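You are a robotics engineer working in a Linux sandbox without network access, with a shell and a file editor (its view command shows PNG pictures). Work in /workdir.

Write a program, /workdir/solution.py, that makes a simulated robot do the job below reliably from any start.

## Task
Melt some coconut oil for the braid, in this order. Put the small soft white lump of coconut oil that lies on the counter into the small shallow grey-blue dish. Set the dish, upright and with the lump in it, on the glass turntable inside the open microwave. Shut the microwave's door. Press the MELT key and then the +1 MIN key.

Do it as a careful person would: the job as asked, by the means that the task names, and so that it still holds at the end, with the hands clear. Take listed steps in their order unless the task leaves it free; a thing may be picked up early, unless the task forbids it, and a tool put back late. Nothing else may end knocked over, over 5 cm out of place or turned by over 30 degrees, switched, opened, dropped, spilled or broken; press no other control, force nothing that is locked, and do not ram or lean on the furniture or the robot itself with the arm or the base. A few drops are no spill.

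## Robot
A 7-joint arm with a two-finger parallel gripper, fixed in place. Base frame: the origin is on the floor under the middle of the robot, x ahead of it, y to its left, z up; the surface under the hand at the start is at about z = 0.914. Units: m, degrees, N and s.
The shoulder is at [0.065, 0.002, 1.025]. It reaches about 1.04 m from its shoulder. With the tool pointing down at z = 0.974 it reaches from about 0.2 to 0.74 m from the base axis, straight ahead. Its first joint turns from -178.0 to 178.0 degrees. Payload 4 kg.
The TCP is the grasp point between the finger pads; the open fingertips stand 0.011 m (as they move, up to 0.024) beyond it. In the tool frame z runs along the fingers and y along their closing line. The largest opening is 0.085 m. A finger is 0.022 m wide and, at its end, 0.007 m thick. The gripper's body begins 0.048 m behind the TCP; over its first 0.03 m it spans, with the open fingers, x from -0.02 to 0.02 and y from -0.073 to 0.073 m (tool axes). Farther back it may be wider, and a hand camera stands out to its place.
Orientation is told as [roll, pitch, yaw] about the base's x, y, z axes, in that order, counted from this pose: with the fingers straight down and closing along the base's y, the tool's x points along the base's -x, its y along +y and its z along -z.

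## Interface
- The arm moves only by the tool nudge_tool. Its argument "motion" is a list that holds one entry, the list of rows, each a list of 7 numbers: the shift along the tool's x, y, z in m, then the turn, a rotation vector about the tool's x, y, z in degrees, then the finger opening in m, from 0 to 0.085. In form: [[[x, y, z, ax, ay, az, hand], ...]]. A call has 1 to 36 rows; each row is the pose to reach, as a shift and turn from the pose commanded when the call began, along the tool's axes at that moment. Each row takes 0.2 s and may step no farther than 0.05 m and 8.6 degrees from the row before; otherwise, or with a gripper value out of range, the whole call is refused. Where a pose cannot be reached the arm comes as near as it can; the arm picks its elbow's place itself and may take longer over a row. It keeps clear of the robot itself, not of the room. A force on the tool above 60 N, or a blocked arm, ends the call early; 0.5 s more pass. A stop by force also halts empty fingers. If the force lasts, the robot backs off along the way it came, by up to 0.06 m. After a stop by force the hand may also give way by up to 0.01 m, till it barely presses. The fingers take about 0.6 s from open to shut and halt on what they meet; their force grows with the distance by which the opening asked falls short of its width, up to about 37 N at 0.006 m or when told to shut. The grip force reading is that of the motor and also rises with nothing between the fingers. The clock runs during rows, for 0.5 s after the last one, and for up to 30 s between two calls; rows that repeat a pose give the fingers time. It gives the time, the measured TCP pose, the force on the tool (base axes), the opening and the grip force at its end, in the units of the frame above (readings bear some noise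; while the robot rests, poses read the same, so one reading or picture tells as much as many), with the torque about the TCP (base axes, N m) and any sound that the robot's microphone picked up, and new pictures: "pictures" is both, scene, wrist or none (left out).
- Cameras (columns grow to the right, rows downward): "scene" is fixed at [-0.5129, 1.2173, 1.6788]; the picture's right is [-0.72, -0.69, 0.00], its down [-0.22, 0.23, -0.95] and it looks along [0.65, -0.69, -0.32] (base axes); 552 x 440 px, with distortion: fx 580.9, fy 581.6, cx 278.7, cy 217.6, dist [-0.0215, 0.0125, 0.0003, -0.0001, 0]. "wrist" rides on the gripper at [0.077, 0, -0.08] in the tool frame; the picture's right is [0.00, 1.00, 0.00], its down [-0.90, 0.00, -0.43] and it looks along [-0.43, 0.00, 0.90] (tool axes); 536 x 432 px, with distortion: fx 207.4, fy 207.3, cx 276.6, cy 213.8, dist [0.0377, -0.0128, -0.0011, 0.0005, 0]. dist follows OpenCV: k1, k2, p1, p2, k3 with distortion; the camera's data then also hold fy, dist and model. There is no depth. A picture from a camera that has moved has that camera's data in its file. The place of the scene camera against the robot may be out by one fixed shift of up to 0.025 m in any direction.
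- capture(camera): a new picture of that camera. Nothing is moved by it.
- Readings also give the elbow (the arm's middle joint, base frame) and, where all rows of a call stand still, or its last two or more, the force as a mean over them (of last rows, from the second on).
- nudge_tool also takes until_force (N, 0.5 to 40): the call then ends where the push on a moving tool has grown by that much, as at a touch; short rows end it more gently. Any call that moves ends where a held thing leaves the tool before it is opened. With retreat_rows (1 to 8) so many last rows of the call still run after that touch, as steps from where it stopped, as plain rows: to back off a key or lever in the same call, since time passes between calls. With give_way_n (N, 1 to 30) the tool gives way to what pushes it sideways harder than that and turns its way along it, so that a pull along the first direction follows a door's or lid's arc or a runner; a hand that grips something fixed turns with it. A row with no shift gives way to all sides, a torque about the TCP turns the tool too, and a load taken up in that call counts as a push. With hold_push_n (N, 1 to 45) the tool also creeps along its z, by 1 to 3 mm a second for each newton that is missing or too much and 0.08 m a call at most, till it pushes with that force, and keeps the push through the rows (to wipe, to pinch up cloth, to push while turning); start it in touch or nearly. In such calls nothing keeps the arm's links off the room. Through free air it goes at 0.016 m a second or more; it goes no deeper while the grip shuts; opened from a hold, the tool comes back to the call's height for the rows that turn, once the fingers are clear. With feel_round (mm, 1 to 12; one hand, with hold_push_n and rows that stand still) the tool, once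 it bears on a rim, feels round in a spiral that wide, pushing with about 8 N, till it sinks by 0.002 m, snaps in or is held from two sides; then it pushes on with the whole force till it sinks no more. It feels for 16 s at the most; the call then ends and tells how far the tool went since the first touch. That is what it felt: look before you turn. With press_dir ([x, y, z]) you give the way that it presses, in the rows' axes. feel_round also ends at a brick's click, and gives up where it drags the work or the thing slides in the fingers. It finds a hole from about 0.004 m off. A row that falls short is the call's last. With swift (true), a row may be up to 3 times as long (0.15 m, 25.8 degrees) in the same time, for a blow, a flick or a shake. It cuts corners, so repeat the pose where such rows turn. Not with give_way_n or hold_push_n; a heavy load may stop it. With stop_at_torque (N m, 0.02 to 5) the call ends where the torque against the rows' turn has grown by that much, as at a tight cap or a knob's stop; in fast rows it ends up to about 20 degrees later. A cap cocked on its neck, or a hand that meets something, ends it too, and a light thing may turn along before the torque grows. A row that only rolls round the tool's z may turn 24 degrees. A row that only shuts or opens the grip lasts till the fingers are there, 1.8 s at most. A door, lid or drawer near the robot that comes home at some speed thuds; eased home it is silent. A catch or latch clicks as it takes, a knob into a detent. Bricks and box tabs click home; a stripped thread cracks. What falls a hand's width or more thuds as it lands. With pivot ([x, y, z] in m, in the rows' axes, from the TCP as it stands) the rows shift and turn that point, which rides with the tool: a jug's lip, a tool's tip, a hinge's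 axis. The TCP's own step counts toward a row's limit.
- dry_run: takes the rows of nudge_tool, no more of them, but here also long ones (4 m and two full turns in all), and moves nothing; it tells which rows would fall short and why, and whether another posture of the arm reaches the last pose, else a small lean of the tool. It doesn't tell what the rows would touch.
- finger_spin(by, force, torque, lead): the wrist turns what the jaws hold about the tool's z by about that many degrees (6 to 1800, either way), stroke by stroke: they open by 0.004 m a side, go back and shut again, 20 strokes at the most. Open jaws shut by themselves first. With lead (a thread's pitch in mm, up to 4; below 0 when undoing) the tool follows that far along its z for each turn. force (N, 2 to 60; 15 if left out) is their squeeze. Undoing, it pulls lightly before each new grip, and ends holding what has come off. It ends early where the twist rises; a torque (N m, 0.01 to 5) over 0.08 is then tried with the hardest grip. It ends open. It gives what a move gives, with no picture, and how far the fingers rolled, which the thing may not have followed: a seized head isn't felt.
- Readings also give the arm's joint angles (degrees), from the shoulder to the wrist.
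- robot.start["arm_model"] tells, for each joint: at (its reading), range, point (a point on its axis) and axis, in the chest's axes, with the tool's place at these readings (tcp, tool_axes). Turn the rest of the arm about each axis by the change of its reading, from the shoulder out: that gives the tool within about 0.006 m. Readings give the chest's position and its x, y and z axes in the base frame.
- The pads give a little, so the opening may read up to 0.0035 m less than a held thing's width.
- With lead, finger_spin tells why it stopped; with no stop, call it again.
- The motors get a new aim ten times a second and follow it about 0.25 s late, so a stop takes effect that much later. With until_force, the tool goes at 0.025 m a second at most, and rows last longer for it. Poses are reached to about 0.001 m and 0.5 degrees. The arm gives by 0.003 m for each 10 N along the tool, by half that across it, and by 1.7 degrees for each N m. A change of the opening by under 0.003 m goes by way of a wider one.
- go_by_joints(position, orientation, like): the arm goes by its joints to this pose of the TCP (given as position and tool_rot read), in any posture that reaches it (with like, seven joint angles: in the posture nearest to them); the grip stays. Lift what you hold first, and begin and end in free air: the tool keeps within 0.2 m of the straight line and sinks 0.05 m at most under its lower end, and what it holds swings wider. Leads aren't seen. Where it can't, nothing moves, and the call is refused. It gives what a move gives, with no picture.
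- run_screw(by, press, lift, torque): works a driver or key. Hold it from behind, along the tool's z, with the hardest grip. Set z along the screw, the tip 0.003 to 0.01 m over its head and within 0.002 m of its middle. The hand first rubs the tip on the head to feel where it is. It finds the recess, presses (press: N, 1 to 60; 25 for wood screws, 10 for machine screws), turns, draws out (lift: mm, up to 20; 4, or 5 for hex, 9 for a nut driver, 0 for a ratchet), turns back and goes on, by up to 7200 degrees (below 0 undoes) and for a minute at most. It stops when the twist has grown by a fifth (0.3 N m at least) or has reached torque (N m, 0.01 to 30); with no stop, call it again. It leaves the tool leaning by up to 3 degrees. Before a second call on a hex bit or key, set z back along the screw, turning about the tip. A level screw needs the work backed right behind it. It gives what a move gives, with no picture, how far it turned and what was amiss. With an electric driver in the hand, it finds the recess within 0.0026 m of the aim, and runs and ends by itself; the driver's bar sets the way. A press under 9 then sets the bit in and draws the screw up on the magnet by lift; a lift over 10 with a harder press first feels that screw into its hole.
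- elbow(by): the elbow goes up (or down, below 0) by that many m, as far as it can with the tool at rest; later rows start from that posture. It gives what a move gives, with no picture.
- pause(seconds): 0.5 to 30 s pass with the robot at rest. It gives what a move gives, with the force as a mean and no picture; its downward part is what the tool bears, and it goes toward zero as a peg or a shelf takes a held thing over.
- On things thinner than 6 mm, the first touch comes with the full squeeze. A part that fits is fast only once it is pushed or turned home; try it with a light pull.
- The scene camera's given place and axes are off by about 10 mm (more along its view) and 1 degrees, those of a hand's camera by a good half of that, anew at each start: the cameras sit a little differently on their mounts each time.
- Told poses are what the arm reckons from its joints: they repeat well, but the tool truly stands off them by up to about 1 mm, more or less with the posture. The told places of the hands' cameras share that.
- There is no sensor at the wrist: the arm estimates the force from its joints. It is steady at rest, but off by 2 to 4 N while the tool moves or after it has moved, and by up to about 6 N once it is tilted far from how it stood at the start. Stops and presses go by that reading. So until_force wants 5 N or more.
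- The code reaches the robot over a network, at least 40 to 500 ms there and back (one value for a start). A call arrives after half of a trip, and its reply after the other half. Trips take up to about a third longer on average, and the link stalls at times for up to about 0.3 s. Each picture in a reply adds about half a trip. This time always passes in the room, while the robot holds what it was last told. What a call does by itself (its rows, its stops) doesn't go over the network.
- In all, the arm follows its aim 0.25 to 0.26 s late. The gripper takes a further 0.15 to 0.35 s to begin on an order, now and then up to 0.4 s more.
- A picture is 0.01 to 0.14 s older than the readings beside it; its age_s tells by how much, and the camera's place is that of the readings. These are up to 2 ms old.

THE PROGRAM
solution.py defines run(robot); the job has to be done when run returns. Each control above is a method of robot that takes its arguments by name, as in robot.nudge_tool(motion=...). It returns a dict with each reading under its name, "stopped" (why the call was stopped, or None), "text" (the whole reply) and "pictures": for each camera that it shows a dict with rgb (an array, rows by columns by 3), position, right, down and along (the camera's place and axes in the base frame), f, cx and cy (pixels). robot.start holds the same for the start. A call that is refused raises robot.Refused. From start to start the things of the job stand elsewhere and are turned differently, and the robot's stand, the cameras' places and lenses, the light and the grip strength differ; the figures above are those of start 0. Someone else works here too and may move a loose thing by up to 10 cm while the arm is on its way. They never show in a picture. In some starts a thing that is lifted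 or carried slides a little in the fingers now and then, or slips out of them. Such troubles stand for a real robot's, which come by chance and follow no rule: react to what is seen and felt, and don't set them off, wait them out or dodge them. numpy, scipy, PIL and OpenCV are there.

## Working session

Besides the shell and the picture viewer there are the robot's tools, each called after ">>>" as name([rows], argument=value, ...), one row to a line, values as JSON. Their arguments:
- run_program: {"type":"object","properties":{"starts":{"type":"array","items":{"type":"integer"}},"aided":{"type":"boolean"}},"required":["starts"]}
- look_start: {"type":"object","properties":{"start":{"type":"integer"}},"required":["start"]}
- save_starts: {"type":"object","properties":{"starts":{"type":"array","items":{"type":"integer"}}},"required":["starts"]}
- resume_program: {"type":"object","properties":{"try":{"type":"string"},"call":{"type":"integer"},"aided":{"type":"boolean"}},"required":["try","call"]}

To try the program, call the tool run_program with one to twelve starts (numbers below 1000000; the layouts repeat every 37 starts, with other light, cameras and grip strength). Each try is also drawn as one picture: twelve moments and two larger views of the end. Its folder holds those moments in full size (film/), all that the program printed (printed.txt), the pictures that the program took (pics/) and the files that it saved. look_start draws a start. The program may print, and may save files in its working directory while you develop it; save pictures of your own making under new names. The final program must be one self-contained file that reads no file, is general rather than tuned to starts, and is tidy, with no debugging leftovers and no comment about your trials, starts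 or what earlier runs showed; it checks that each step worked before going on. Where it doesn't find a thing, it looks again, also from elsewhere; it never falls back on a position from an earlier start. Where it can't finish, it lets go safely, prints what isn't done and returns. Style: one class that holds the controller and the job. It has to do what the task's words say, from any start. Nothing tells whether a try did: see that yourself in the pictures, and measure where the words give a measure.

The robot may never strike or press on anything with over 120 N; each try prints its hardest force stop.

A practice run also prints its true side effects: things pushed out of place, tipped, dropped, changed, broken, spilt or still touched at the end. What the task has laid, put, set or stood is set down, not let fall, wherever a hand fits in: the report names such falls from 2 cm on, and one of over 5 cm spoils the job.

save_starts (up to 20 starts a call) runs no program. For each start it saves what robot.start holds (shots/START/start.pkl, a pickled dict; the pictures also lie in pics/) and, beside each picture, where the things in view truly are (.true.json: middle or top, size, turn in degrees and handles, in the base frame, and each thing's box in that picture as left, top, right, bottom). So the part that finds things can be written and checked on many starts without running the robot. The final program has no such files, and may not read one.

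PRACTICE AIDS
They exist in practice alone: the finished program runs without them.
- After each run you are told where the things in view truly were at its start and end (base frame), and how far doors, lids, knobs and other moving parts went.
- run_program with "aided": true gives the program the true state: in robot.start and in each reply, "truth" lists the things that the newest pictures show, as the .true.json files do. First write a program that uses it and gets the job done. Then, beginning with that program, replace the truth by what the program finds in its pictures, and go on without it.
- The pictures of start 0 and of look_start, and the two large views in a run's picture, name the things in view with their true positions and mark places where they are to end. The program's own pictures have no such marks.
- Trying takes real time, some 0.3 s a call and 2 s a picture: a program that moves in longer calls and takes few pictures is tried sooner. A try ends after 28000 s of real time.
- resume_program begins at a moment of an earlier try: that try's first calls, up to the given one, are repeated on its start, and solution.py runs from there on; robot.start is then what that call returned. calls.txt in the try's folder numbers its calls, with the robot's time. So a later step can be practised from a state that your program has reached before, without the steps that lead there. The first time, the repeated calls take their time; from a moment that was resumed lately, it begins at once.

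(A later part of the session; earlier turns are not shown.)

```bash
cd /workdir && ls && ls dev tmp runs && cat dev/core.py
```

```text
dev
pics
runs
shots
solution.py
start0
tmp
dev:
base.py
core.py
e1.py
e2.py
e3.py
e4.py
e5.py
wrap.py

runs:
003_start10
004_start13
004_start24
005_start17
006_start17
007_start17
008_start17

tmp:
E.pkl
a.png
b.png
c1.py
geo.py
k1.py
m1.py
m2.py
m3.py
m4.py
mont.py
off.py
s0.png
s1.png
s2.png
s3.png
t1.py
tab.py
tab2.py
v.py
w0.png
w1.png
w2.png
w3.png
"""Melt coconut oil: lump into the dish, dish into the microwave, door shut, MELT, +1 MIN.

Everything is found with the wrist camera. Once the microwave is found, all poses are in its
frame: the origin is on the floor under the door's hinge, x points into the cavity, y to the
left and z up. Lengths are in metres, angles in degrees and forces in newtons.
"""
from itertools import product
from types import SimpleNamespace

import cv2
import numpy as np
from scipy.ndimage import map_coordinates
from scipy.optimize import least_squares
from scipy.spatial.transform import Rotation

UP = np.array([0.0, 0.0, 1.0])
COUNTER = 0.914

# The arm and the hand.
TOOL_DOWN = np.diag([-1.0, 1.0, -1.0])
SHOULDER = np.array([0.06, 0.0, 1.025])
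UPPER_ARM, FOREARM, HAND = 0.4208, 0.3143, 0.3095
OPEN = 0.085
TIP_EDGE = np.array([0.011, 0.0, 0.024])
WRIST_DOWN, WRIST_UP = 1, -1
HAND_BALLS = np.array(  # x, y, z and radius in the tool frame
    [(0, side * y, z, r) for side in (-1, 1) for y, z, r in
     ((0.01, 0.012, 0.016), (0.02, -0.02, 0.022), (0.04, -0.06, 0.024), (0.042, -0.095, 0.024))]
    + [(0.062, y, -0.16, 0.018) for y in (-0.033, 0, 0.033)]
    + [(0, 0, z, 0.039) for z in (-0.13, -0.16, -0.19, -0.22, -0.25)]
    + [(0.08, 0, -0.111, 0.021), (-0.04, 0, -0.095, 0.02), (0, 0, -HAND, 0.06)])

# The microwave, in its own frame.
MOUTH = np.array([[0.02, -0.011, 1.154], [0.02, -0.345, 1.154],
                  [0.02, -0.345, 0.946], [0.02, -0.011, 0.946]])
CASING = np.array([  # low and high corners of its walls, panel, roof and floor
    [[0.019, -0.011, COUNTER], [0.34, 0.012, 1.185]],
    [[0.019, -0.442, COUNTER], [0.34, -0.345, 1.185]],
    [[-0.014, -0.442, COUNTER], [0.02, -0.365, 1.185]],
    [[0.019, -0.442, 1.154], [0.34, 0.012, 1.185]],
    [[0.019, -0.442, COUNTER], [0.34, 0.012, 0.946]]])
TURNTABLE = np.array([0.165, -0.178, 0.96])
DOOR_WIDTH, DOOR_OUTSIDE, DOOR_INSIDE, DOOR_BOTTOM, DOOR_TOP = 0.362, 0.011, -0.019, 0.93, 1.182
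DISPLAY = np.array([-0.0125, -0.4067, 1.1205])
MELT_KEY = np.array([-0.0137, -0.4245, 1.064])
MINUTE_KEY = np.array([-0.0137, -0.4245, 1.05])

# The dish, the lump and the way they are held.
DISH_RADIUS, DISH_HEIGHT, DISH_FLOOR = 0.0415, 0.03, 0.007
PINCH_PITCH, WALL_SLOPE, PINCH_DEPTH, PINCH_OPENING = 22, 77, 0.015, 0.02
LUMP_HEIGHT = 0.016


def turn(yaw):
    return Rotation.from_euler("z", yaw, degrees=True).as_matrix()


def level(heading):
    return turn(heading)[:, 0]


def bearing(vector):
    return np.degrees(np.arctan2(vector[1], vector[0]))


def wrap(angle, period=360):
    return (angle + period / 2) % period - period / 2


def aim(heading, pitch, roll=0):
    """Tool axes for fingers that point along heading, pitch below level, the camera on top."""
    angles = [heading, 90 + pitch, 180 + roll]
    return Rotation.from_euler("ZYZ", angles, degrees=True).as_matrix()


def finger_reach(gap):
    """How far the fingertips stand beyond the TCP at this opening."""
    return np.sqrt(0.057 ** 2 - (gap / 2 - 0.006) ** 2) - 0.033


class OilMelter:
    """The robot's controller and the job."""

    def __init__(self, robot):
        self.robot = robot
        self.reading = robot.start
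        self.opening = OPEN
        self.origin, self.axes = np.zeros(3), np.eye(3)
        self.mount = np.zeros(6)
        picture, tool = robot.start["pictures"]["wrist"], self.tool
        self.lens = tool.T @ (picture["position"] - self.position)
        self.lens_axes = tool.T @ self.picture_axes(picture)
        self.door = None
        self.lump = self.dish = None

    # ------------------------------------------------------------------ the arm

    @property
    def position(self):
        return self.axes.T @ (np.array(self.reading["position"]) - self.origin)

    @property
    def tool(self):
        turned = Rotation.from_euler("xyz", self.reading["tool_rot"], degrees=True)
        return self.axes.T @ turned.as_matrix() @ TOOL_DOWN

    @property
    def shoulder(self):
        return self.axes.T @ (SHOULDER - self.origin)

    def posture(self, position, tool, wrist):
        """Joint angles for a pose with the elbow up, and the wrist's distance from the shoulder."""
        arm = self.axes @ (position - HAND * tool[:, 2] - self.shoulder)
        span = np.linalg.norm(arm)
        bend = np.arccos(np.clip(
            (span ** 2 - UPPER_ARM ** 2 - FOREARM ** 2) / (2 * UPPER_ARM * FOREARM), -1, 1))
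        swing = np.arctan2(arm[1], arm[0])
        lean = np.arccos(arm[2] / span) - np.arctan2(
            FOREARM * np.sin(bend), UPPER_ARM + FOREARM * np.cos(bend))
        forearm = Rotation.from_euler("ZY", [swing, lean + bend]).as_matrix()
        hand = forearm.T @ self.axes @ tool @ turn(180)
        twist = np.arctan2(wrist * hand[1, 2], wrist * hand[0, 2])
        spin = np.arctan2(wrist * hand[2, 1], -wrist * hand[2, 0])
        flex = wrist * np.arccos(np.clip(hand[2, 2], -1, 1))
        return np.degrees([swing, lean, 0, bend, -twist, flex, -spin]), span

    def ease(self, position, tool, wrist):
        """Room left to the nearest limit of the arm, in degrees or steps of 2 mm of reach."""
        joints, span = self.posture(position, tool, wrist)
        return min(145 - joints[3], 117 - abs(joints[5]), 170 - abs(joints[4]),
                   170 - abs(joints[6]), (0.73 - span) / 0.002)

    def clearance(self, position, tool):
        """Distance of the hand from the microwave and its door."""
        balls = position + HAND_BALLS[:, :3] @ tool.T
        door = np.array([[-DOOR_OUTSIDE, -DOOR_WIDTH, COUNTER], [-DOOR_INSIDE, 0, DOOR_TOP]])
        boxes = [(balls, box) for box in CASING] + [(balls @ turn(-self.door), door)]
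        return min((np.linalg.norm(points - np.clip(points, *box), axis=1)
                    - HAND_BALLS[:, 3]).min() for points, box in boxes)

    def send(self, poses, **options):
        """Run poses as rows and tell why the arm stopped early, if it did."""
        for first in range(0, len(poses), 36):
            here, tool = self.position, self.tool
            rows = [[*(tool.T @ (position - here)),
                     *Rotation.from_matrix(tool.T @ axes).as_rotvec(degrees=True), self.opening]
                    for position, axes in poses[first:first + 36]]
            self.reading = self.robot.nudge_tool(
                motion=[np.array(rows).tolist()], pictures="none", **options)
            if self.reading["stopped"]:
                return self.reading["stopped"]
        return None

    def glide(self, way, step=0.04, **options):
        """Go through the poses of way with a soft start and end; tell why it stopped early."""
        way = [(self.position, self.tool), *way]
        legs = [(end - start, Rotation.from_matrix(before.T @ after).as_rotvec())
                for (start, before), (end, after) in zip(way, way[1:])]
        turn_step = np.radians(min(7.0, 250 * step))
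        marks = np.cumsum([0] + [max(np.linalg.norm(shift) / step,
                                     np.linalg.norm(twist) / turn_step, 1e-6)
                                 for shift, twist in legs])
        count = np.arange(int(np.ceil(marks[-1])) + 2)
        speeds = np.minimum(1, np.minimum(count + 1, count[::-1] + 1) / 3)
        poses = []
        for mark in np.cumsum(speeds) * marks[-1] / speeds.sum():
            leg = min(np.searchsorted(marks, mark), len(legs)) - 1
            part = (mark - marks[leg]) / (marks[leg + 1] - marks[leg])
            (start, before), (shift, twist) = way[leg], legs[leg]
            poses.append((start + part * shift,
                          before @ Rotation.from_rotvec(part * twist).as_matrix()))
        return self.send(poses + [way[-1]] * 2, **options)

    def move(self, *way, step=0.04):
        """Go through free air; it is an error if the arm does not get there."""
        stopped = self.glide(way, step)
        if stopped or np.linalg.norm(self.position - way[-1][0]) > 0.015:
            raise RuntimeError(f"the arm did not reach its place ({stopped or 'out of reach'})")

    def settle(self, position, tool):
        """Take out what is left of the error of the last move."""
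        for _ in range(3):
            if np.linalg.norm(self.position - position) < 0.0008:
                break
            self.send([(position, tool)] * 3)

    def fingers(self, opening):
        self.opening = float(np.clip(opening, 0, OPEN))
        return self.send([(self.position, self.tool)] * 4)

    def by_joints(self, position, tool, wrist):
        angles = Rotation.from_matrix(self.axes @ tool @ TOOL_DOWN).as_euler("xyz", degrees=True)
        try:
            self.reading = self.robot.go_by_joints(
                position=(self.origin + self.axes @ position).tolist(),
                orientation=angles.tolist(), like=self.posture(position, tool, wrist)[0].tolist())
        except self.robot.Refused:
            return False
        return not self.reading["stopped"]

    def unfold(self):
        """From any start, come to the plain posture: elbow up, camera on top."""
        ready = np.array([0.42, 0.0, 1.32]), aim(0, 35)
        self.move((np.array([0.42, 0.0, 1.25]), self.tool))
        if self.by_joints(*ready, WRIST_DOWN):
            return
        for heading in (90, -90, 0):
            if (self.by_joints(self.position, aim(heading, 80), WRIST_DOWN)
                    and self.by_joints(*ready, WRIST_DOWN)):
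                return
        raise RuntimeError("the arm found no way into its working posture")

    def neutral(self, wrist):
        """A pose high over the counter in which the wrist is nearly straight."""
        heading = bearing(np.array([-0.45, -0.35, 0]) - self.shoulder)
        tool = aim(heading, 3 + 20 * wrist)
        return self.shoulder + 0.22 * level(heading) + 0.395 * UP + HAND * tool[:, 2], tool

    def bend_wrist(self, wrist):
        """Bend the wrist down for work from above, or up for work from the front."""
        now = WRIST_DOWN if self.reading["joint angles"][5] > 0 else WRIST_UP
        if now == wrist:
            return
        here = self.position
        self.move((here + max(0, 1.12 - here[2]) * UP, self.tool), self.neutral(now))
        if not (self.by_joints(*self.neutral(wrist), wrist)
                or self.by_joints(*self.neutral(now), now)
                and self.by_joints(*self.neutral(wrist), wrist)):
            raise RuntimeError("the wrist could not be bent the other way")

    def overhead(self, point, heading):
        """Tool axes for work from above at point, leaning outward as far as the reach needs."""
        sideways = level(bearing(point - self.shoulder) - 90)
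        for lean in range(0, 45, 5):
            tool = Rotation.from_rotvec(lean * sideways, degrees=True).as_matrix() @ aim(heading, 90)
            if self.posture(point, tool, WRIST_DOWN)[1] < 0.7:
                break
        return tool

    def free_heading(self, point, headings):
        """The first of the headings at which the hand has room above point."""
        return max(headings, key=lambda heading: min(
            0.03, self.clearance(point, self.overhead(point, heading))))

    # --------------------------------------------------------------- the camera

    @staticmethod
    def picture_axes(picture):
        columns = np.column_stack([picture[name] for name in ("right", "down", "along")])
        return Rotation.from_matrix(columns).as_matrix()

    def look(self):
        return self.view_of(self.robot.capture(camera="wrist")["pictures"]["wrist"],
                            self.reading["finger_gap"])

    def view_of(self, picture, gap):
        """A picture with its camera, and how pale and how white each pixel is."""
        rgb = cv2.GaussianBlur(np.asarray(picture["rgb"], np.float32), (0, 0), 0.7)
        view = SimpleNamespace(
            rgb=rgb, white=rgb.min(axis=2), pale=rgb.min(axis=2) / (rgb.max(axis=2) + 25),
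            position=np.array(picture["position"]), axes=self.picture_axes(picture),
            matrix=np.array([[picture["f"], 0, picture["cx"]],
                             [0, picture.get("fy", picture["f"]), picture["cy"]], [0, 0, 1]]),
            dist=np.array(picture.get("dist", np.zeros(5)), float))
        view.free = self.not_hand(view, gap)
        return view

    def not_hand(self, view, gap):
        """A mask of the pixels that the gripper does not cover."""
        half, tip = gap / 2, finger_reach(gap)
        finger = [(0.012, half, half + 0.009, tip + 0.001), (0.012, half, half + 0.018, tip - 0.012),
                  (0.012, half, half + 0.018, tip - 0.04)]
        links = [(0.019, half - 0.003, half + 0.03, tip - 0.038), (0.02, 0, 0.075, -0.075)]
        palm = [(0.022, 0, 0.035, -0.046), (0.03, 0, 0.04, -0.08)]
        lens = self.lens + self.lens_axes @ self.mount[:3]
        axes = self.lens_axes @ Rotation.from_rotvec(self.mount[3:]).as_matrix()
        hand = np.zeros(view.white.shape, np.uint8)
        for part, side in product((finger, links, palm), (-1, 1)):
            corners = np.array([(sign * x, side * y, z) for x, *ys, z in part
                                for y in ys for sign in (-1, 1)])
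            seen = (corners - lens) @ axes @ view.matrix.T
            cv2.fillConvexPoly(hand, cv2.convexHull((seen[:, :2] / seen[:, 2:]).astype(np.int32)), 1)
        return 1 - cv2.dilate(hand, np.ones((5, 5), np.uint8))

    def camera(self, view):
        """The camera's place and axes, corrected for how it sits on its mount."""
        place = view.position + view.axes @ self.mount[:3] - self.origin
        axes = view.axes @ Rotation.from_rotvec(self.mount[3:]).as_matrix()
        return self.axes.T @ place, self.axes.T @ axes

    def project(self, view, points):
        """Pixels of points; those far outside the field of view come out negative."""
        place, axes = self.camera(view)
        seen = (np.asarray(points) - place) @ axes
        x, y = np.moveaxis(seen[..., :2] / np.maximum(seen[..., 2:], 1e-4), -1, 0)
        square = x * x + y * y
        k1, k2, p1, p2, k3 = view.dist[:5]
        gain = 1 + square * (k1 + square * (k2 + square * k3))
        bent = np.stack([x * gain + 2 * p1 * x * y + p2 * (square + 2 * x * x),
                         y * gain + 2 * p2 * x * y + p1 * (square + 2 * y * y)], axis=-1)
        pixels = bent * view.matrix.diagonal()[:2] + view.matrix[:2, 2]
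        return np.where((square < 3.2)[..., None], pixels, -100.0)

    def rays(self, view, pixels):
        flat = cv2.undistortPoints(np.array(pixels, float).reshape(-1, 1, 2), view.matrix, view.dist)
        return np.column_stack([flat[:, 0], np.ones(len(flat))]) @ self.camera(view)[1].T
< truncated lines 359-601 >
...  found = finder(view, place, 0.13)
                if not found:
                    return None
                moved, place = np.linalg.norm(found[0].place - place), found[0].place
                if moved < 0.025:
                    found[0].view = view
                    return found[0]
            return None

        self.bend_wrist(WRIST_DOWN)
        thing = None if hint is None else confirm(hint)
        for x, y in ((-0.4, -0.47), (-0.6, -0.5), (-0.25, -0.45), (-0.45, -0.62)):
            if thing:
                break
            target = np.array([x, y + 0.14, COUNTER])
            self.move((self.position + max(0, 1.12 - self.position[2]) * UP, self.tool),
                      self.view_pose(np.array([x, y, 1.32]), target))
            tried = []
            for candidate in finder(self.look(), target, 0.42):
                if not thing and all(np.linalg.norm(candidate.place - old) > 0.03 for old in tried):
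                    tried.append(candidate.place)
                    thing = confirm(candidate.place)
        return thing

    # ---------------------------------------------------------------- the lump

    def lump_in_fingers(self, view):
        spots = np.array(list(product((-0.004, 0.002, 0.008), (-0.003, 0, 0.003), (0.014, 0.02))))
        pale = self.sample(view, view.pale, self.position + spots @ self.tool.T)[0]
        return np.percentile(pale, 70) > 0.35

    def pick_lump(self, lump):
        """Take the lump across its width with a light squeeze and lift it over the dish's rim."""
        outward = bearing(lump.place - self.shoulder)
        ahead = outward + wrap(lump.heading - outward, 180)
        heading = self.free_heading(lump.place + 0.03 * UP, [ahead, outward + wrap(ahead + 180 - outward)])
        tool = self.overhead(lump.place + 0.06 * UP, heading)
        grasp = lump.place + 0.004 * UP - finger_reach(lump.width) * tool[:, 2]
        self.opening = lump.width + 0.02
        self.move((grasp + 0.035 * UP, tool))
        again = self.lumps(self.look(), lump.place, 0.006)
        if not again:
            return False
        if self.glide([(grasp, tool)], step=0.008, until_force=8):
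            self.move((grasp + 0.05 * UP, tool), step=0.015)
            return False
        self.settle(grasp, tool)
        for squeeze in (0.002, 0.0052):
            self.fingers(lump.width - squeeze)
            if self.reading["grip_force"] > 1.2:
                break
        lost = self.glide([(grasp + (DISH_HEIGHT + 0.009) * UP, tool)], step=0.012)
        return not lost and self.lump_in_fingers(self.look())

    def lay_lump(self):
        """Carry the lump low to where the dish now is and lay it on the dish's floor."""
        def holding(place, tool):
            return place + 0.004 * UP - finger_reach(self.opening) * tool[:, 2], tool

        over = (DISH_HEIGHT + 0.009) * UP
        for _ in range(4):
            outward = bearing(self.dish - self.shoulder)
            heading = self.free_heading(self.dish + 0.04 * UP, outward + np.array([0, -40, 40, -80, 80]))
            tool = self.overhead(self.dish + 0.065 * UP, heading)
            if self.glide([holding(self.dish + over, tool)], step=0.025):
                return False
            view = self.look()
            found = self.dishes(view, self.dish, 0.12)
            if found and np.linalg.norm(found[0].place - self.dish) < 0.005 and found[0].share > 0.3:
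                self.dish = found[0].place
                break
            for side in (0, 0.08, -0.08):
                if found:
                    break
                spot = self.dish + over - 0.13 * level(outward) + side * level(outward + 90)
                if self.glide([holding(spot, aim(outward, 50))], step=0.025):
                    return False
                found = self.dishes(self.look(), self.dish, 0.2)
            if not found:
                return False
            self.dish = found[0].place
        else:
            return False
        self.glide([holding(self.dish + over, tool),
                    holding(self.dish + (DISH_FLOOR + 0.002) * UP, tool)], step=0.008, until_force=6)
        self.fingers(self.opening + 0.007)
        self.move((self.position + 0.05 * UP, self.tool), step=0.015)
        return True

    def give_up_lump(self):
        """Lay down whatever the fingers still hold, and lift them."""
        self.fingers(self.opening + 0.012)
        self.move((self.position + 0.05 * UP, self.tool), step=0.02)

    def fill_dish(self):
        """Bring the lump into the dish; return once it is seen there."""
        for _ in range(7):
            self.opening = OPEN
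            dish = self.search(self.dishes, self.dish)
            if dish is None:
                raise RuntimeError("the dish was not found upright on the counter")
            self.dish = dish.place
            if self.holds_lump(dish.view, dish):
                return
            lump = self.search(self.lumps, self.lump)
            if lump is None:
                raise RuntimeError("the lump was not found")
            self.lump = lump.place
            self.lump_in_dish = self.pick_lump(lump) and self.lay_lump()
            if not self.lump_in_dish:
                self.lump = np.array([*self.position[:2], COUNTER])
                self.give_up_lump()
        raise RuntimeError("the lump could not be brought into the dish")

    # ---------------------------------------------------------------- the dish

    @staticmethod
    def pinch(foot, heading):
        """The pose in which the pads lie along the right-hand wall of a dish standing at foot."""
        slope, pitch = np.radians([WALL_SLOPE, PINCH_PITCH])
        along, down = np.array([1.0, 0, 0]), np.array([0, np.cos(slope), -np.sin(slope)])
        dip = np.arcsin(np.sin(pitch) / np.sin(slope))
        z = np.cos(dip) * along + np.sin(dip) * down
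        x = np.sin(dip) * along - np.cos(dip) * down
        corner = ([0, 0.001 - DISH_RADIUS, DISH_HEIGHT] + PINCH_DEPTH * down
                  + PINCH_DEPTH / np.tan(2 * dip) * along)
        swing = turn(heading - bearing(z))
        return (foot + swing @ (corner - TIP_EDGE[2] * z + TIP_EDGE[0] * x),
                swing @ np.column_stack([x, np.cross(z, x), z]))

    def plan_setting(self):
        """The place on the turntable, and the heading, that leave the arm and hand most room."""
        def merit(plan):
            foot, heading = plan
            pose = self.pinch(foot + 0.012 * UP, heading)
            return (min(self.ease(*pose, WRIST_UP), 12) + min(self.clearance(*pose), 0.016) / 0.001
                    - np.linalg.norm(foot - TURNTABLE) / 0.005 - abs(heading - 10) / 20)

        return max(((TURNTABLE + [x, y, 0], heading) for x, y, heading in product(
            np.arange(-0.06, 0.001, 0.01), (-0.02, -0.01, 0, 0.01), range(0, 35, 5))), key=merit)

    def plan_pinch(self, porch, last):
        """The heading from which the dish is best taken and carried to the porch."""
        def merit(heading):
            poses = [self.pinch(self.dish + part * (porch - self.dish), heading + part * (last - heading))
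                     for part in (0, 0.25, 0.5, 0.75)]
            poses.append(self.hover(*poses[0]))
            return (min(22, *(self.ease(*pose, WRIST_UP) for pose in poses))
                    + min(0.03, *(self.clearance(*pose) for pose in poses)) / 0.001
                    - abs(heading - 25) / 8)

        return max(range(-45, 95, 5), key=merit)

    @staticmethod
    def hover(position, tool, distance=0.045):
        return position + distance * (0.9 * UP - 0.4 * tool[:, 2]), tool

    def take_dish(self, porch, last):
        """Pinch the dish's wall and lift it a little; return the heading, or None."""
        self.opening = PINCH_OPENING
        self.bend_wrist(WRIST_UP)
        for _ in range(4):
            heading = self.plan_pinch(porch, last)
            grasp, tool = self.pinch(self.dish, heading)
            self.move((grasp + 0.05 * UP - 0.06 * level(heading), tool))
            found = self.dishes(self.look(), self.dish, 0.15)
            if not found:
                return None
            moved, self.dish = np.linalg.norm(found[0].place - self.dish), found[0].place
            if moved > 0.01:
                continue
            grasp, tool = self.pinch(self.dish, heading)
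            self.move(self.hover(grasp, tool, 0.028), step=0.02)
            still = self.rim_fit(self.look(), self.dish + DISH_HEIGHT * UP)
            if still is None or np.linalg.norm(still.place - self.dish) > 0.006:
                continue
            if self.glide([(grasp, tool)], step=0.006, until_force=8):
                self.move(self.hover(grasp, tool), step=0.015)
                continue
            self.settle(grasp, tool)
            self.fingers(0)
            if self.reading["finger_gap"] > 0.002:
                return heading
            self.release_dish()
        return None

    def release_dish(self, rise=0.045):
        self.fingers(PINCH_OPENING)
        self.move(self.hover(self.position, self.tool, rise), step=0.01)

    def carry(self, *way):
        """Carry the dish through places of its foot; tell whether it is still in the fingers."""
        lost = self.glide([self.pinch(foot, heading) for foot, heading in way], step=0.02)
        self.look()
        return not lost and self.reading["finger_gap"] > 0.002

    def load_dish(self):
        """Take the dish to the turntable and set it down there."""
        goal, last = self.plan_setting()
        porch = np.array([-0.065, goal[1], COUNTER])
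        heading = self.take_dish(porch, last)
        if heading is None:
            return False
        low, high = 0.015 * UP, (goal[2] - COUNTER + 0.012) * UP
        clear = np.array([min(self.dish[0], porch[0]), *self.dish[1:]])
        if not (self.carry((self.dish + low, heading))
                and self.carry((clear + low, heading), (porch + low, last))
                and self.carry((porch + high, last))
                and self.carry((goal + 0.012 * UP, last))):
            raise RuntimeError("lost the dish")
        self.glide([self.pinch(goal - 0.002 * UP, last)], step=0.003, until_force=5)
        self.look()
        self.fingers(PINCH_OPENING)
        start, tool = self.position, self.tool
        raised = start + 0.021 * UP - 0.02 * tool[:, 2] * [1, 1, 0]
        self.move((raised, tool), (raised - [0.16, 0, 0], tool), step=0.012)
        self.opening = OPEN
        self.move(self.view_pose(np.array([-0.14, -0.23, 1.16]), goal))
        self.look()
        return True

    # ------------------------------------------------------ the door and the keys

    @staticmethod
    def door_pose(angle, heading, pitch, gap=0.0):
        """The pose in which the shut fingers touch the outside of the door near its free edge."""
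        outward, along = -turn(-angle)[:, 0], -turn(-angle)[:, 1]
        corner = DOOR_WIDTH * along + (DOOR_OUTSIDE + gap) * outward + 1.12 * UP
        slant = heading + angle - 90
        if slant > 0:
            tip = corner + 0.022 * level(heading)
        else:
            tip = corner - (0.022 + 0.02 * min(1, -slant / 60)) * along
        tool = aim(heading, pitch)
        return tip - tool @ (TIP_EDGE + [0, 0.007, 0]), tool

    def shut_door(self):
        """Hook the door's free edge, swing it round and ease it into its latch."""
        def sweep(plan, angles, gap=0.0):
            first, last, pitch = plan
            return [self.door_pose(angle, last + (first - last) * angle / self.door, pitch, gap)
                    for angle in angles]

        def merit(plan):
            poses = sweep(plan, np.linspace(self.door, 0, 9))
            return (min(20, *(self.ease(*pose, WRIST_UP) for pose in poses))
                    - abs(plan[0] + self.door - 115) / 4 - abs(plan[1] - 15) / 5 - abs(plan[2] - 15) / 5)

        plan = max(product(np.arange(100, 135, 5) - self.door, (-5, 5, 15, 25), (5, 15, 25)), key=merit)
        hook, tool = sweep(plan, [self.door], 0.018)[0]
        behind = hook - 0.06 * tool[:, 2]
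        self.opening = 0.0
        self.move((behind + 0.13 * turn(-self.door)[:, 0] + 0.02 * UP, tool), (behind, tool))
        self.move((hook, tool), step=0.015)
        self.move(*sweep(plan, np.linspace(self.door, 8, 37)), step=0.018)
        for force in (15, 25, 35):
            stopped = self.glide(sweep(plan, [5, 2.5, 0]) + sweep(plan, [0], -0.0004 * force - 0.003),
                                 step=0.003, until_force=force)
            clicked = "click" in str(self.reading.get("heard"))
            self.move(*sweep(plan, [0], 0.07), step=0.02)
            view = self.look()
            if clicked:
                return
        raise RuntimeError("the door did not latch")

    def read_display(self):
        """Face the panel; return the lit digits as a picture and how far they lie from DISPLAY."""
        self.move((DISPLAY + [-0.07, -0.005, -0.065], aim(0, 10)))
        view = self.look()
        across, upward = np.meshgrid(np.arange(0.032, -0.032, -0.00025), np.arange(0.017, -0.017, -0.00025))
        offsets = np.stack([0 * across, across, upward], axis=-1)
        green = self.sample(view, view.rgb[..., 1], DISPLAY + offsets)[0]
        red = self.sample(view, view.rgb[..., 0], DISPLAY + offsets)[0]
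        lit = (green > (np.percentile(green, 97) + np.median(green)) / 2) & (green > red)
        if lit.mean() < 0.03:
            raise RuntimeError("the display was not found")
        low, high = np.percentile(offsets[lit], [0.5, 99.5], axis=0)
        return lit, (low + high) / 2

    def press(self, key, before):
        """Press a key with the fingertips' upper edge till the display answers."""
        tool = aim(0, 30)
        touch = key - tool @ TIP_EDGE
        ready = touch - [0.01, 0, 0]
        for force in (7, 10, 13):
            self.move((ready - [0.01, 0, 0], tool), (ready, tool), step=0.02)
            self.settle(ready, tool)
            self.glide([(touch + [0.008, 0, 0], tool)], step=0.002, until_force=force)
            self.move((ready - [0.01, 0, 0], tool), step=0.015)
            after = self.read_display()[0]
            changed = cv2.erode((before != after).astype(np.uint8), np.ones((5, 5), np.uint8))
            if changed.sum() > 30:
                return after
        raise RuntimeError("the display did not answer the key")

    # ----------------------------------------------------------------- the job

    def run(self):
        self.lump_in_dish = False
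        self.unfold()
        self.find_microwave()
        for _ in range(4):
            self.fill_dish()
            if self.load_dish():
                break
        self.shut_door()
        digits, shift = self.read_display()
        digits = self.press(MELT_KEY + shift, digits)
        self.press(MINUTE_KEY + shift, digits)
        self.move((self.position + [-0.08, 0, 0.06], self.tool))


def run(robot):
    OilMelter(robot).run()
```

```bash
cd /workdir && cat dev/wrap.py && cat tmp/off.py && cat tmp/t1.py && cat tmp/v.py
```

```text
# ---- development wrapper
import pickle, sys, time, traceback
np.set_printoptions(suppress=True, precision=4, linewidth=200)
class Dev(OilMelter):
    def __init__(s, robot):
        s.log=[]; s.truth={}; s.lines=[]; s.low=9; s.tf=None
        super().__init__(robot); s.keep(robot.start)
    def say(s,*a): s.lines.append(f"{s.reading['clock']:6.1f} "+' '.join(str(x) for x in a))
    def keep(s,rep):
        for t in rep.get('truth') or []: s.truth[t['name']]=t
        if s.tf is None and 'microwave door' in s.truth:
            d=s.truth['microwave door']; P=np.array(d['pivot']); yaw=wrap(round((bearing(np.array(d['centre'])-P)-190.3)/45)*45); s.tf=(P,yaw)
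    def true(s,n):
        t=s.truth.get(n)
        return None if t is None else s.axes.T@(np.array(t['centre'])-s.origin)
    def look(s):
        rep=s.robot.capture(camera='wrist'); s.keep(rep)
        who='/'.join(f.name for f in traceback.extract_stack()[-4:-1])
        s.log.append(dict(who=who,picture=rep['pictures']['wrist'],reading={k:v for k,v in s.reading.items() if k not in('pictures','truth')},origin=s.origin,axes=s.axes,mount=np.array(s.mount),door=s.door,truth=rep.get('truth'),dish=s.dish,lump=s.lump))
        s.say('LOOK',len(s.log)-1,who,*([] if not s.truth else ['dish',s.true('melting dish'),s.truth.get('melting dish',{}).get('tilt'),'lump',s.true('coconut oil lump')]))
        return s.view_of(rep['pictures']['wrist'],s.reading['finger_gap'])
    def send(s,poses,**o):
        st=super().send(poses,**o); r=s.reading
        who=[f.name for f in traceback.extract_stack()[:-1] if f.name not in('glide','move','run','traced')][-1]
        s.say('  ',who,len(poses),s.position,'e%.1f'%(1000*np.linalg.norm(s.position-poses[-1][0])),'J',[round(j) for j in r['joint angles']],'el%.2f'%r['elbow'][2],'F',r['wrist_force'],'g',r['finger_gap'],r['grip_force'],r.get('heard',''),(st or '')[:70])
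        return st
def trace(name):
    f=getattr(OilMelter,name)
    def show(v):
        if isinstance(v,SimpleNamespace): return {k:show(x) for k,x in vars(v).items() if k!='view'}
        if isinstance(v,(list,tuple)): return [show(x) for x in v[:3]]
        if isinstance(v,np.ndarray) and v.size>9: return '.'
        if isinstance(v,(float,np.floating)): return round(float(v),4)
        return v
    def traced(s,*a,**k):
        t=time.process_time(); r=f(s,*a,**k); extra=''
        if name=='fit_microwave':
            extra=f'mount {s.mount*[1e3,1e3,1e3,57.3,57.3,57.3]}'
            if s.tf: extra+=f' err {1000*turn(-s.tf[1])@(s.origin+s.axes@MELT_KEY-s.tf[0]-turn(s.tf[1])@MELT_KEY)} yaw {wrap(bearing(s.axes[:,0])-s.tf[1]):.2f}'
        s.say(name,'->',str(show(r)).replace('array',''),extra,'(%.1fs)'%(time.process_time()-t)); return r
    setattr(Dev,name,traced)
for n in ('by_joints spot_microwave fit_microwave door_angle dishes lumps holds_lump lump_in_fingers pick_lump lay_lump plan_setting plan_pinch take_dish carry load_dish read_display lamp_lit dish_in_hand dish_inside lump_marks').split():
    if hasattr(OilMelter,n): trace(n)
def run(robot):
    d=Dev(robot)
    try: d.run()
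    except Exception: d.say(traceback.format_exc()); print('EXC',traceback.format_exc()[-400:])
    finally:
        open('trace.txt','w').write('\n'.join(d.lines)+'\n'); pickle.dump(d.log,open('log.pkl','wb'))
import sys,pickle,json; sys.path.insert(0,'dev'); sys.path.insert(0,'tmp')
import numpy as np,cv2
from types import SimpleNamespace
import core; from core import *
np.set_printoptions(suppress=True, precision=4, linewidth=200)
START=pickle.load(open('shots/0/start.pkl','rb'))
def job(): return OilMelter(SimpleNamespace(start=START))
def at(e):
    j=job(); j.reading=e['reading']; j.origin=e['origin']; j.axes=e['axes']; j.mount=e['mount']; j.door=e['door']; j.dish=e['dish']; j.lump=e['lump']
    return j,j.view_of(e['picture'],e['reading']['finger_gap'])
def log(run): return pickle.load(open(f'runs/{run}/log.pkl','rb'))
def sheet(ims,cols,out='tmp/a.png',s=1):
    ims=[cv2.resize(np.ascontiguousarray(i),None,fx=s,fy=s,interpolation=cv2.INTER_AREA) for i in ims]; ims+=[np.zeros_like(ims[0])]*(-len(ims)%cols)
    cv2.imwrite(out,np.vstack([np.hstack(ims[i:i+cols]) for i in range(0,len(ims),cols)]))
def tag(im,t):
    im=np.ascontiguousarray(im[...,::-1]).astype(np.uint8); cv2.putText(im,str(t),(3,18),0,.6,(255,255,0),2); return im
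def true(j,e,n):
    t=[t for t in e['truth'] or [] if t['name']==n]
    return j.axes.T@(np.array(t[0]['centre'])-j.origin) if t else None
from off import *
from geo import frame
import time
L=pickle.load(open('runs/004_start24/log.pkl','rb')); P,RM=frame(L[0][1]['truth']); L=dict(L)
j=job(); V=[j.view_of(L[t]['pictures']['wrist'],0.085) for t in 'abcd']
t=time.time(); print(j.spot_microwave(V[0]),j.origin,bearing(j.axes[:,0]),P,time.time()-t)
for k in range(1,5): print(j.fit_microwave(V[:k]),j.origin,bearing(j.axes[:,0]),j.mount*[1e3,1e3,1e3,57.3,57.3,57.3],time.time()-t)
print([j.door_angle(v) for v in V])
ims=[]
for t in 'npqr':
    v=j.view_of(L[t]['pictures']['wrist'],L[t]['finger_gap']); print(t,j.dishes(v,np.array([-.3,-.3,COUNTER]),.15)); im=v.rgb.copy(); im[(v.free-cv2.erode(v.free,np.ones((3,3))))>0]=(0,255,255); ims.append(tag(im,t))
sheet(ims[:2],2,s=.8)
v=j.view_of(L['']['pictures']['wrist'],0.085); print(j.lumps(v,np.array([-.4,-.33,COUNTER]),.42),j.dishes(v,np.array([-.4,-.33,COUNTER]),.42))
j.door=80; seen=set()
for i in range(37):
    T=json.load(open(f'shots/{i}/pics/000_scene.true.json'))['things']+json.load(open(f'shots/{i}/pics/000_wrist.true.json'))['things']
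    j.origin,j.axes=frame(T); key=tuple(np.round(j.shoulder,2))
    if key in seen: continue
    seen.add(key); j.dish=j.axes.T@(np.array([t for t in T if t['name']=='melting dish'][0]['centre'])-j.origin)*[1,1,0]+COUNTER*UP
    vs=[j.view_pose(np.array(p),MOUTH.mean(0),r) for p,r in (((-0.36, -0.4, 1.32), 0), ((-0.28, -0.19, 1.2), -55),((-0.25, -0.33, 1.26), -115))]+[j.view_pose(np.array([x,y,1.32]),np.array([x,y+.14,COUNTER])) for x,y in((-0.4, -0.47), (-0.6, -0.5), (-0.25, -0.45), (-0.45, -0.62))]
    g,h=j.plan_setting(); ps=j.pinch(g+0.012*UP,h); hp=j.plan_pinch(np.array([-.065,g[1],COUNTER]),h)
    print(i,j.shoulder[:2],[round(j.ease(*v,1)) for v in vs],g[:2],h,round(j.ease(*ps,-1)),round(j.clearance(*ps),3),hp,round(j.ease(*j.pinch(j.dish,hp),-1)))
print([round(j.clearance(*v),3) for v in vs])
import sys,cv2,numpy as np
out=sys.argv[1]; cols=int(sys.argv[2]); s=float(sys.argv[3]); ims=[]
for f in sys.argv[4:]:
    im=cv2.imread(f); im=cv2.resize(im,None,fx=s,fy=s,interpolation=cv2.INTER_AREA if s<1 else cv2.INTER_CUBIC)
    cv2.putText(im,'/'.join(f.split('/')[-3:])[-34:],(3,14),0,0.45,(255,255,0),1); ims.append(im)
h=max(i.shape[0] for i in ims); w=max(i.shape[1] for i in ims)
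ims=[cv2.copyMakeBorder(i,0,h-i.shape[0],0,w-i.shape[1],0) for i in ims]
while len(ims)%cols: ims.append(np.zeros_like(ims[0]))
cv2.imwrite(out,np.vstack([np.hstack(ims[i:i+cols]) for i in range(0,len(ims),cols)]))
```

```bash
cd /workdir && sed -n 322,580p dev/core.py
```

```text
        """The tool pose that puts the camera at place with target just above the fingers."""
        line = target - place
        pitch = np.degrees(np.arctan2(-line[2], np.hypot(*line[:2])))
        tool = aim(bearing(line), pitch, roll) @ Rotation.from_euler("y", 15, degrees=True).as_matrix()
        return place - tool @ self.lens, tool

    # ------------------------------------------------------ finding the microwave

    def set_frame(self, x, y, yaw):
        self.origin, self.axes = np.array([x, y, 0.0]), turn(yaw)

    def mouth_outlines(self, view):
        """Four-cornered bright patches, their corners in clockwise order."""
        for threshold in (90, 130, 170):
            bright = cv2.morphologyEx((view.white > threshold).astype(np.uint8), cv2.MORPH_OPEN,
                                      np.ones((3, 3), np.uint8))
            for contour in cv2.findContours(bright, cv2.RETR_LIST, cv2.CHAIN_APPROX_NONE)[0]:
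                hull = cv2.convexHull(contour)
                if cv2.contourArea(contour) > max(700, 0.7 * cv2.contourArea(hull)):
                    corners = cv2.approxPolyDP(hull, 0.025 * cv2.arcLength(hull, True), True)
                    if len(corners) == 4:
                        yield corners[:, 0].astype(float)

    def spot_microwave(self, view):
        """Set the frame from a bright patch of the cavity's shape with a green display beside it."""
        def misfit(pose, corners):
            self.set_frame(*pose)
            return (self.project(view, MOUTH) - corners).ravel()

        green = view.rgb[..., 1] - view.rgb[..., 0]
        around = DISPLAY + np.array(list(product([0], np.linspace(-0.04, 0.04, 21),
                                                 np.linspace(-0.025, 0.025, 13))))
        found = []
        for outline, first in product(list(self.mouth_outlines(view)), range(4)):
            corners = np.roll(outline, first, axis=0)
            self.set_frame(0, 0, 0)
            left, right = self.at_height(view, corners[:2], MOUTH[0, 2])
            if not 0.2 < np.linalg.norm(left - right) < 0.5:
                continue
            fit = least_squares(misfit, [*left[:2], bearing(left - right) - 90], args=(corners,))
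            error = np.abs(misfit(fit.x, corners)).max() / np.linalg.norm(corners[0] - corners[2])
            if error < 0.08 and (self.sample(view, green, around)[0] > 12).sum() > 5:
                found.append((error, tuple(fit.x)))
        self.set_frame(*(min(found)[1] if found else (0, 0, 0)))
        return bool(found)

    def mouth_edges(self, view, span):
        """For each side of the cavity's mouth, the pixels where dark turns to bright."""
        offsets = np.arange(-span - 3, span + 3.1, 0.25)
        edges = []
        for start, end in zip(MOUTH, np.roll(MOUTH, -1, axis=0)):
            points = start + np.linspace(0.08, 0.92, 24)[:, None] * (end - start)
            pixels = self.project(view, points)
            along = self.project(view, points + 0.01 * (end - start)) - pixels
            inward = along[:, ::-1] * [-1, 1] / (np.linalg.norm(along, axis=1)[:, None] + 1e-9)
            lines, seen = self.read(view, view.rgb[..., 1],
                                    pixels[:, None] + offsets[:, None] * inward[:, None])
            found = []
            for pixel, normal, line, clear in zip(pixels, inward, lines, seen):
                at = 12 + np.argmax((line[8:] - line[:-8])[8:-8])
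                rise = np.maximum.accumulate(line[at - 12:at + 13])
                if clear[at - 12:at + 13].all() and rise[-1] - rise[0] > 90:
                    middle = np.interp((rise[0] + rise[-1]) / 2, rise, offsets[at - 12:at + 13])
                    found.append(pixel + middle * normal)
            if len(found) > 5:
                edges.append((view, start, end, np.array(found)))
        return edges

    def fit_microwave(self, views):
        """Fit the microwave's place and the camera's mount to the cavity's edges in all views."""
        def misfit(values):
            self.set_frame(*values[:3])
            self.mount = values[3:9]
            errors = [values[3:6] / 0.005, values[6:9] / 0.01, values[9:] / 0.5]
            for view, start, end, pixels in edges:
                place, axes = self.camera(view)
                normal = np.cross(start - place, end - place)
                normal *= view.matrix[0, 0] / np.linalg.norm((normal @ axes)[:2])
                errors.append(self.rays(view, pixels) @ normal - values[9])
            return np.concatenate(errors)

        values = np.r_[self.origin[:2], bearing(self.axes[:, 0]), self.mount, 0]
        for span, scale in ((20, 3.0), (8, 1.0), (3, 0.7)):
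            edges = [edge for view in views for edge in self.mouth_edges(view, span)]
            values = least_squares(misfit, values, loss="soft_l1", f_scale=scale, x_scale="jac").x
            errors = np.abs(misfit(values)[7:])
        return len(edges) >= 3 * len(views) and np.median(errors) < 0.6

    def find_microwave(self):
        """Look round for the open microwave, then measure it and the camera from close by."""
        for x, y, heading in ((0.42, 0, 0), (0.42, 0.05, -55), (0.28, 0.3, 45), (0.45, 0.1, -25),
                              (0.38, 0.2, 20), (0.42, 0.1, -85), (0.15, 0.4, 70)):
            self.set_frame(0, 0, 0)
            self.move((np.array([x, y, 1.32]), aim(heading, 30)))
            views = [self.look()]
            if not (self.spot_microwave(views[0]) and self.fit_microwave(views)):
                continue
            for place, roll in (((-0.36, -0.4, 1.32), 0), ((-0.28, -0.19, 1.2), -55),
                                ((-0.25, -0.33, 1.26), -115)):
                self.move(self.view_pose(np.array(place), MOUTH.mean(axis=0), roll))
                views.append(self.look())
                good = self.fit_microwave(views)
                if self.door is None:
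                    self.door = self.door_angle(views[-1])
            if good:
                return
            self.move(self.neutral(WRIST_DOWN))
        raise RuntimeError("the open microwave was not found")

    def door_angle(self, view):
        """The opening at which the door's free edge and lower edge best part dark from bright."""
        heights = np.linspace(DOOR_BOTTOM + 0.02, DOOR_TOP - 0.02, 30)[:, None] * UP
        lengths = np.linspace(0.1, DOOR_WIDTH - 0.02, 30)[:, None] * [0, -1, 0]
        red = np.sqrt(view.rgb[..., 0])

        def contrast(angle):
            axes = turn(-angle)
            beyond = (axes.T @ self.camera(view)[0])[1] < -DOOR_WIDTH
            edge = heights + [-DOOR_OUTSIDE if beyond else -DOOR_INSIDE, -DOOR_WIDTH, 0]
            foot = lengths + [-DOOR_INSIDE, 0, DOOR_BOTTOM]
            total = 0
            for line, outward in ((edge, [-0.003, -0.004, 0]), (foot, [0.003, 0, -0.004])):
                outer, seen = self.sample(view, red, (line + outward) @ axes.T)
                inner, also = self.sample(view, red, (line - outward) @ axes.T)
                total += np.clip(outer - inner, -4, 4)[seen & also].sum()
            return total

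        return max(np.arange(30, 105, 0.5), key=contrast)

    # ---------------------------------------------- finding the dish and the lump

    def rim_fit(self, view, centre):
        """Fit a level circle to the edge of the pale patch round centre."""
        spokes = np.array([level(angle) for angle in range(0, 360, 5)])
        radii = np.arange(0.028, 0.058, 0.0005)
        white = np.sqrt(view.white + 10)
        circle = np.array([*centre[:2], DISH_RADIUS])
        for slack in (0.01, 0.005, 0.003):
            middle = np.array([*circle[:2], centre[2]])
            lines, seen = self.sample(view, white, middle + radii[:, None] * spokes[:, None])
            drops = (lines[:, :-6] - lines[:, 6:]) * (seen[:, :-6] & seen[:, 6:])
            near = np.abs(radii[3:-3] - circle[2]) < slack
            visible = seen[:, np.abs(radii - circle[2]) < 0.003].all(axis=1)
            sharp = visible & ((drops * near).max(axis=1) > 1.0)
            if sharp.sum() < 18:
                return None
            edge = middle + (radii[3:-3][(drops * near).argmax(axis=1)][:, None] * spokes)[sharp]
            fit = least_squares(
                lambda c: np.r_[np.linalg.norm(edge[:, :2] - c[:2], axis=1) - c[2], c[2] - DISH_RADIUS],
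                circle, loss="cauchy", f_scale=0.001)
            circle = fit.x
        on_circle = (np.abs(fit.fun[:-1]) < 0.0015).sum()
        inside, seen = self.sample(view, view.pale, middle + 0.034 * spokes)
        if on_circle < max(18, 0.65 * visible.sum()) or np.median(inside[seen]) < 0.35:
            return None
        return SimpleNamespace(place=np.array([*circle[:2], centre[2] - DISH_HEIGHT]),
                               radius=circle[2], share=on_circle / len(spokes))

    def dishes(self, view, around, spread):
        """Pale round rims of the dish's size and height near a place, the best first."""
        steps = np.arange(-spread - 0.05, spread + 0.05, 0.002)
        grid = around + DISH_HEIGHT * UP + np.stack(np.meshgrid(steps, steps, [0]), axis=-1)[:, :, 0]
        pale, seen = self.sample(view, view.pale, grid)
        distance = 0.002 * np.hypot(*np.mgrid[-25:26, -25:26])

        def ring_mean(radius):
            ring = (np.abs(distance - radius) < 0.002).astype(np.float32)
            count = cv2.filter2D(seen.astype(np.float32), -1, ring)
            return cv2.filter2D(pale * seen, -1, ring) / np.maximum(count, 0.3 * ring.sum())

        score = ring_mean(DISH_RADIUS - 0.004) - ring_mean(DISH_RADIUS + 0.005)
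        found = []
        for _ in range(6):
            row, column = np.unravel_index(score.argmax(), score.shape)
            if score[row, column] < 0.12:
                break
            cv2.circle(score, (int(column), int(row)), 12, 0, -1)
            dish = self.rim_fit(view, grid[row, column])
            if dish and abs(dish.radius - DISH_RADIUS) < 0.003:
                found.append(dish)
        return sorted(found, key=lambda dish: abs(dish.radius - DISH_RADIUS) / 0.006 - dish.share)

    def lumps(self, view, around, spread):
        """Small, sharply outlined white blocks with bare counter round them, the best first."""
        found = []
        for threshold in (0.22, 0.35, 0.5):
            mask = (view.pale > threshold).astype(np.uint8) * view.free
            for contour in cv2.findContours(mask, cv2.RETR_LIST, cv2.CHAIN_APPROX_NONE)[0]:
                if not 12 < len(contour) < 500:
                    continue
                outline = self.at_height(view, contour, COUNTER + 0.6 * LUMP_HEIGHT)
                flat = (outline[:, :2] - around[:2]).astype(np.float32)
                middle, sides, angle = cv2.minAreaRect(flat)
                if (np.hypot(*middle) > spread or not 0.012 < min(sides) < 0.04
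                        or not 0.018 < max(sides) < 0.052
                        or cv2.contourArea(flat) < 0.68 * sides[0] * sides[1]):
                    continue
                centre = np.array([*(around[:2] + middle), outline[0, 2]])
                outward = (outline - centre) / np.linalg.norm(outline - centre, axis=1)[:, None]
                inner = np.median(self.sample(view, view.pale, outline - 0.005 * outward)[0])
                outer, seen = self.sample(view, view.pale, outline + 0.005 * outward)
                if seen.mean() < 0.6:
                    continue
                contrast = inner - np.percentile(outer[seen], 80)
                if contrast > 0.22:
                    blur = abs(threshold - (inner + np.median(outer[seen])) / 2)
                    found.append(SimpleNamespace(
                        place=np.array([*centre[:2], COUNTER]), width=min(sides), length=max(sides),
                        heading=angle + 90 * (sides[1] > sides[0]), score=contrast - blur))
        return sorted(found, key=lambda lump: -lump.score)

    def holds_lump(self, view, dish):
        return self.lump_in_dish

    def close_look(self, place):
        """A picture from straight above a place on the counter."""
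        outward = bearing(place - self.shoulder)
        lens = place + 0.2 * UP
        tool = self.overhead(lens - 0.08 * UP - 0.077 * level(outward), outward)
        self.move((lens - tool @ self.lens, tool))
        return self.look()

    def search(self, finder, hint):
        """Look for a thing at hint, then all over the counter; return it as seen from close by."""
        def confirm(place):
            for _ in range(3):
                view = self.close_look(place)
                found = finder(view, place, 0.13)
                if not found:
                    return None
                moved, place = np.linalg.norm(found[0].place - place), found[0].place
                if moved < 0.025:
                    found[0].view = view
                    return found[0]
            return None

        self.bend_wrist(WRIST_DOWN)
        thing = None if hint is None else confirm(hint)
        for x, y in ((-0.4, -0.47), (-0.6, -0.5), (-0.25, -0.45), (-0.45, -0.62)):
            if thing:
                break
            target = np.array([x, y + 0.14, COUNTER])
            self.move((self.position + max(0, 1.12 - self.position[2]) * UP, self.tool),
                      self.view_pose(np.array([x, y, 1.32]), target))
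            tried = []
            for candidate in finder(self.look(), target, 0.42):
                if not thing and all(np.linalg.norm(candidate.place - old) > 0.03 for old in tried):
                    tried.append(candidate.place)
                    thing = confirm(candidate.place)
        return thing

    # ---------------------------------------------------------------- the lump

    def lump_in_fingers(self, view):
        spots = np.array(list(product((-0.004, 0.002, 0.008), (-0.003, 0, 0.003), (0.014, 0.02))))
        pale = self.sample(view, view.pale, self.position + spots @ self.tool.T)[0]
        return np.percentile(pale, 70) > 0.35

    def pick_lump(self, lump):
```

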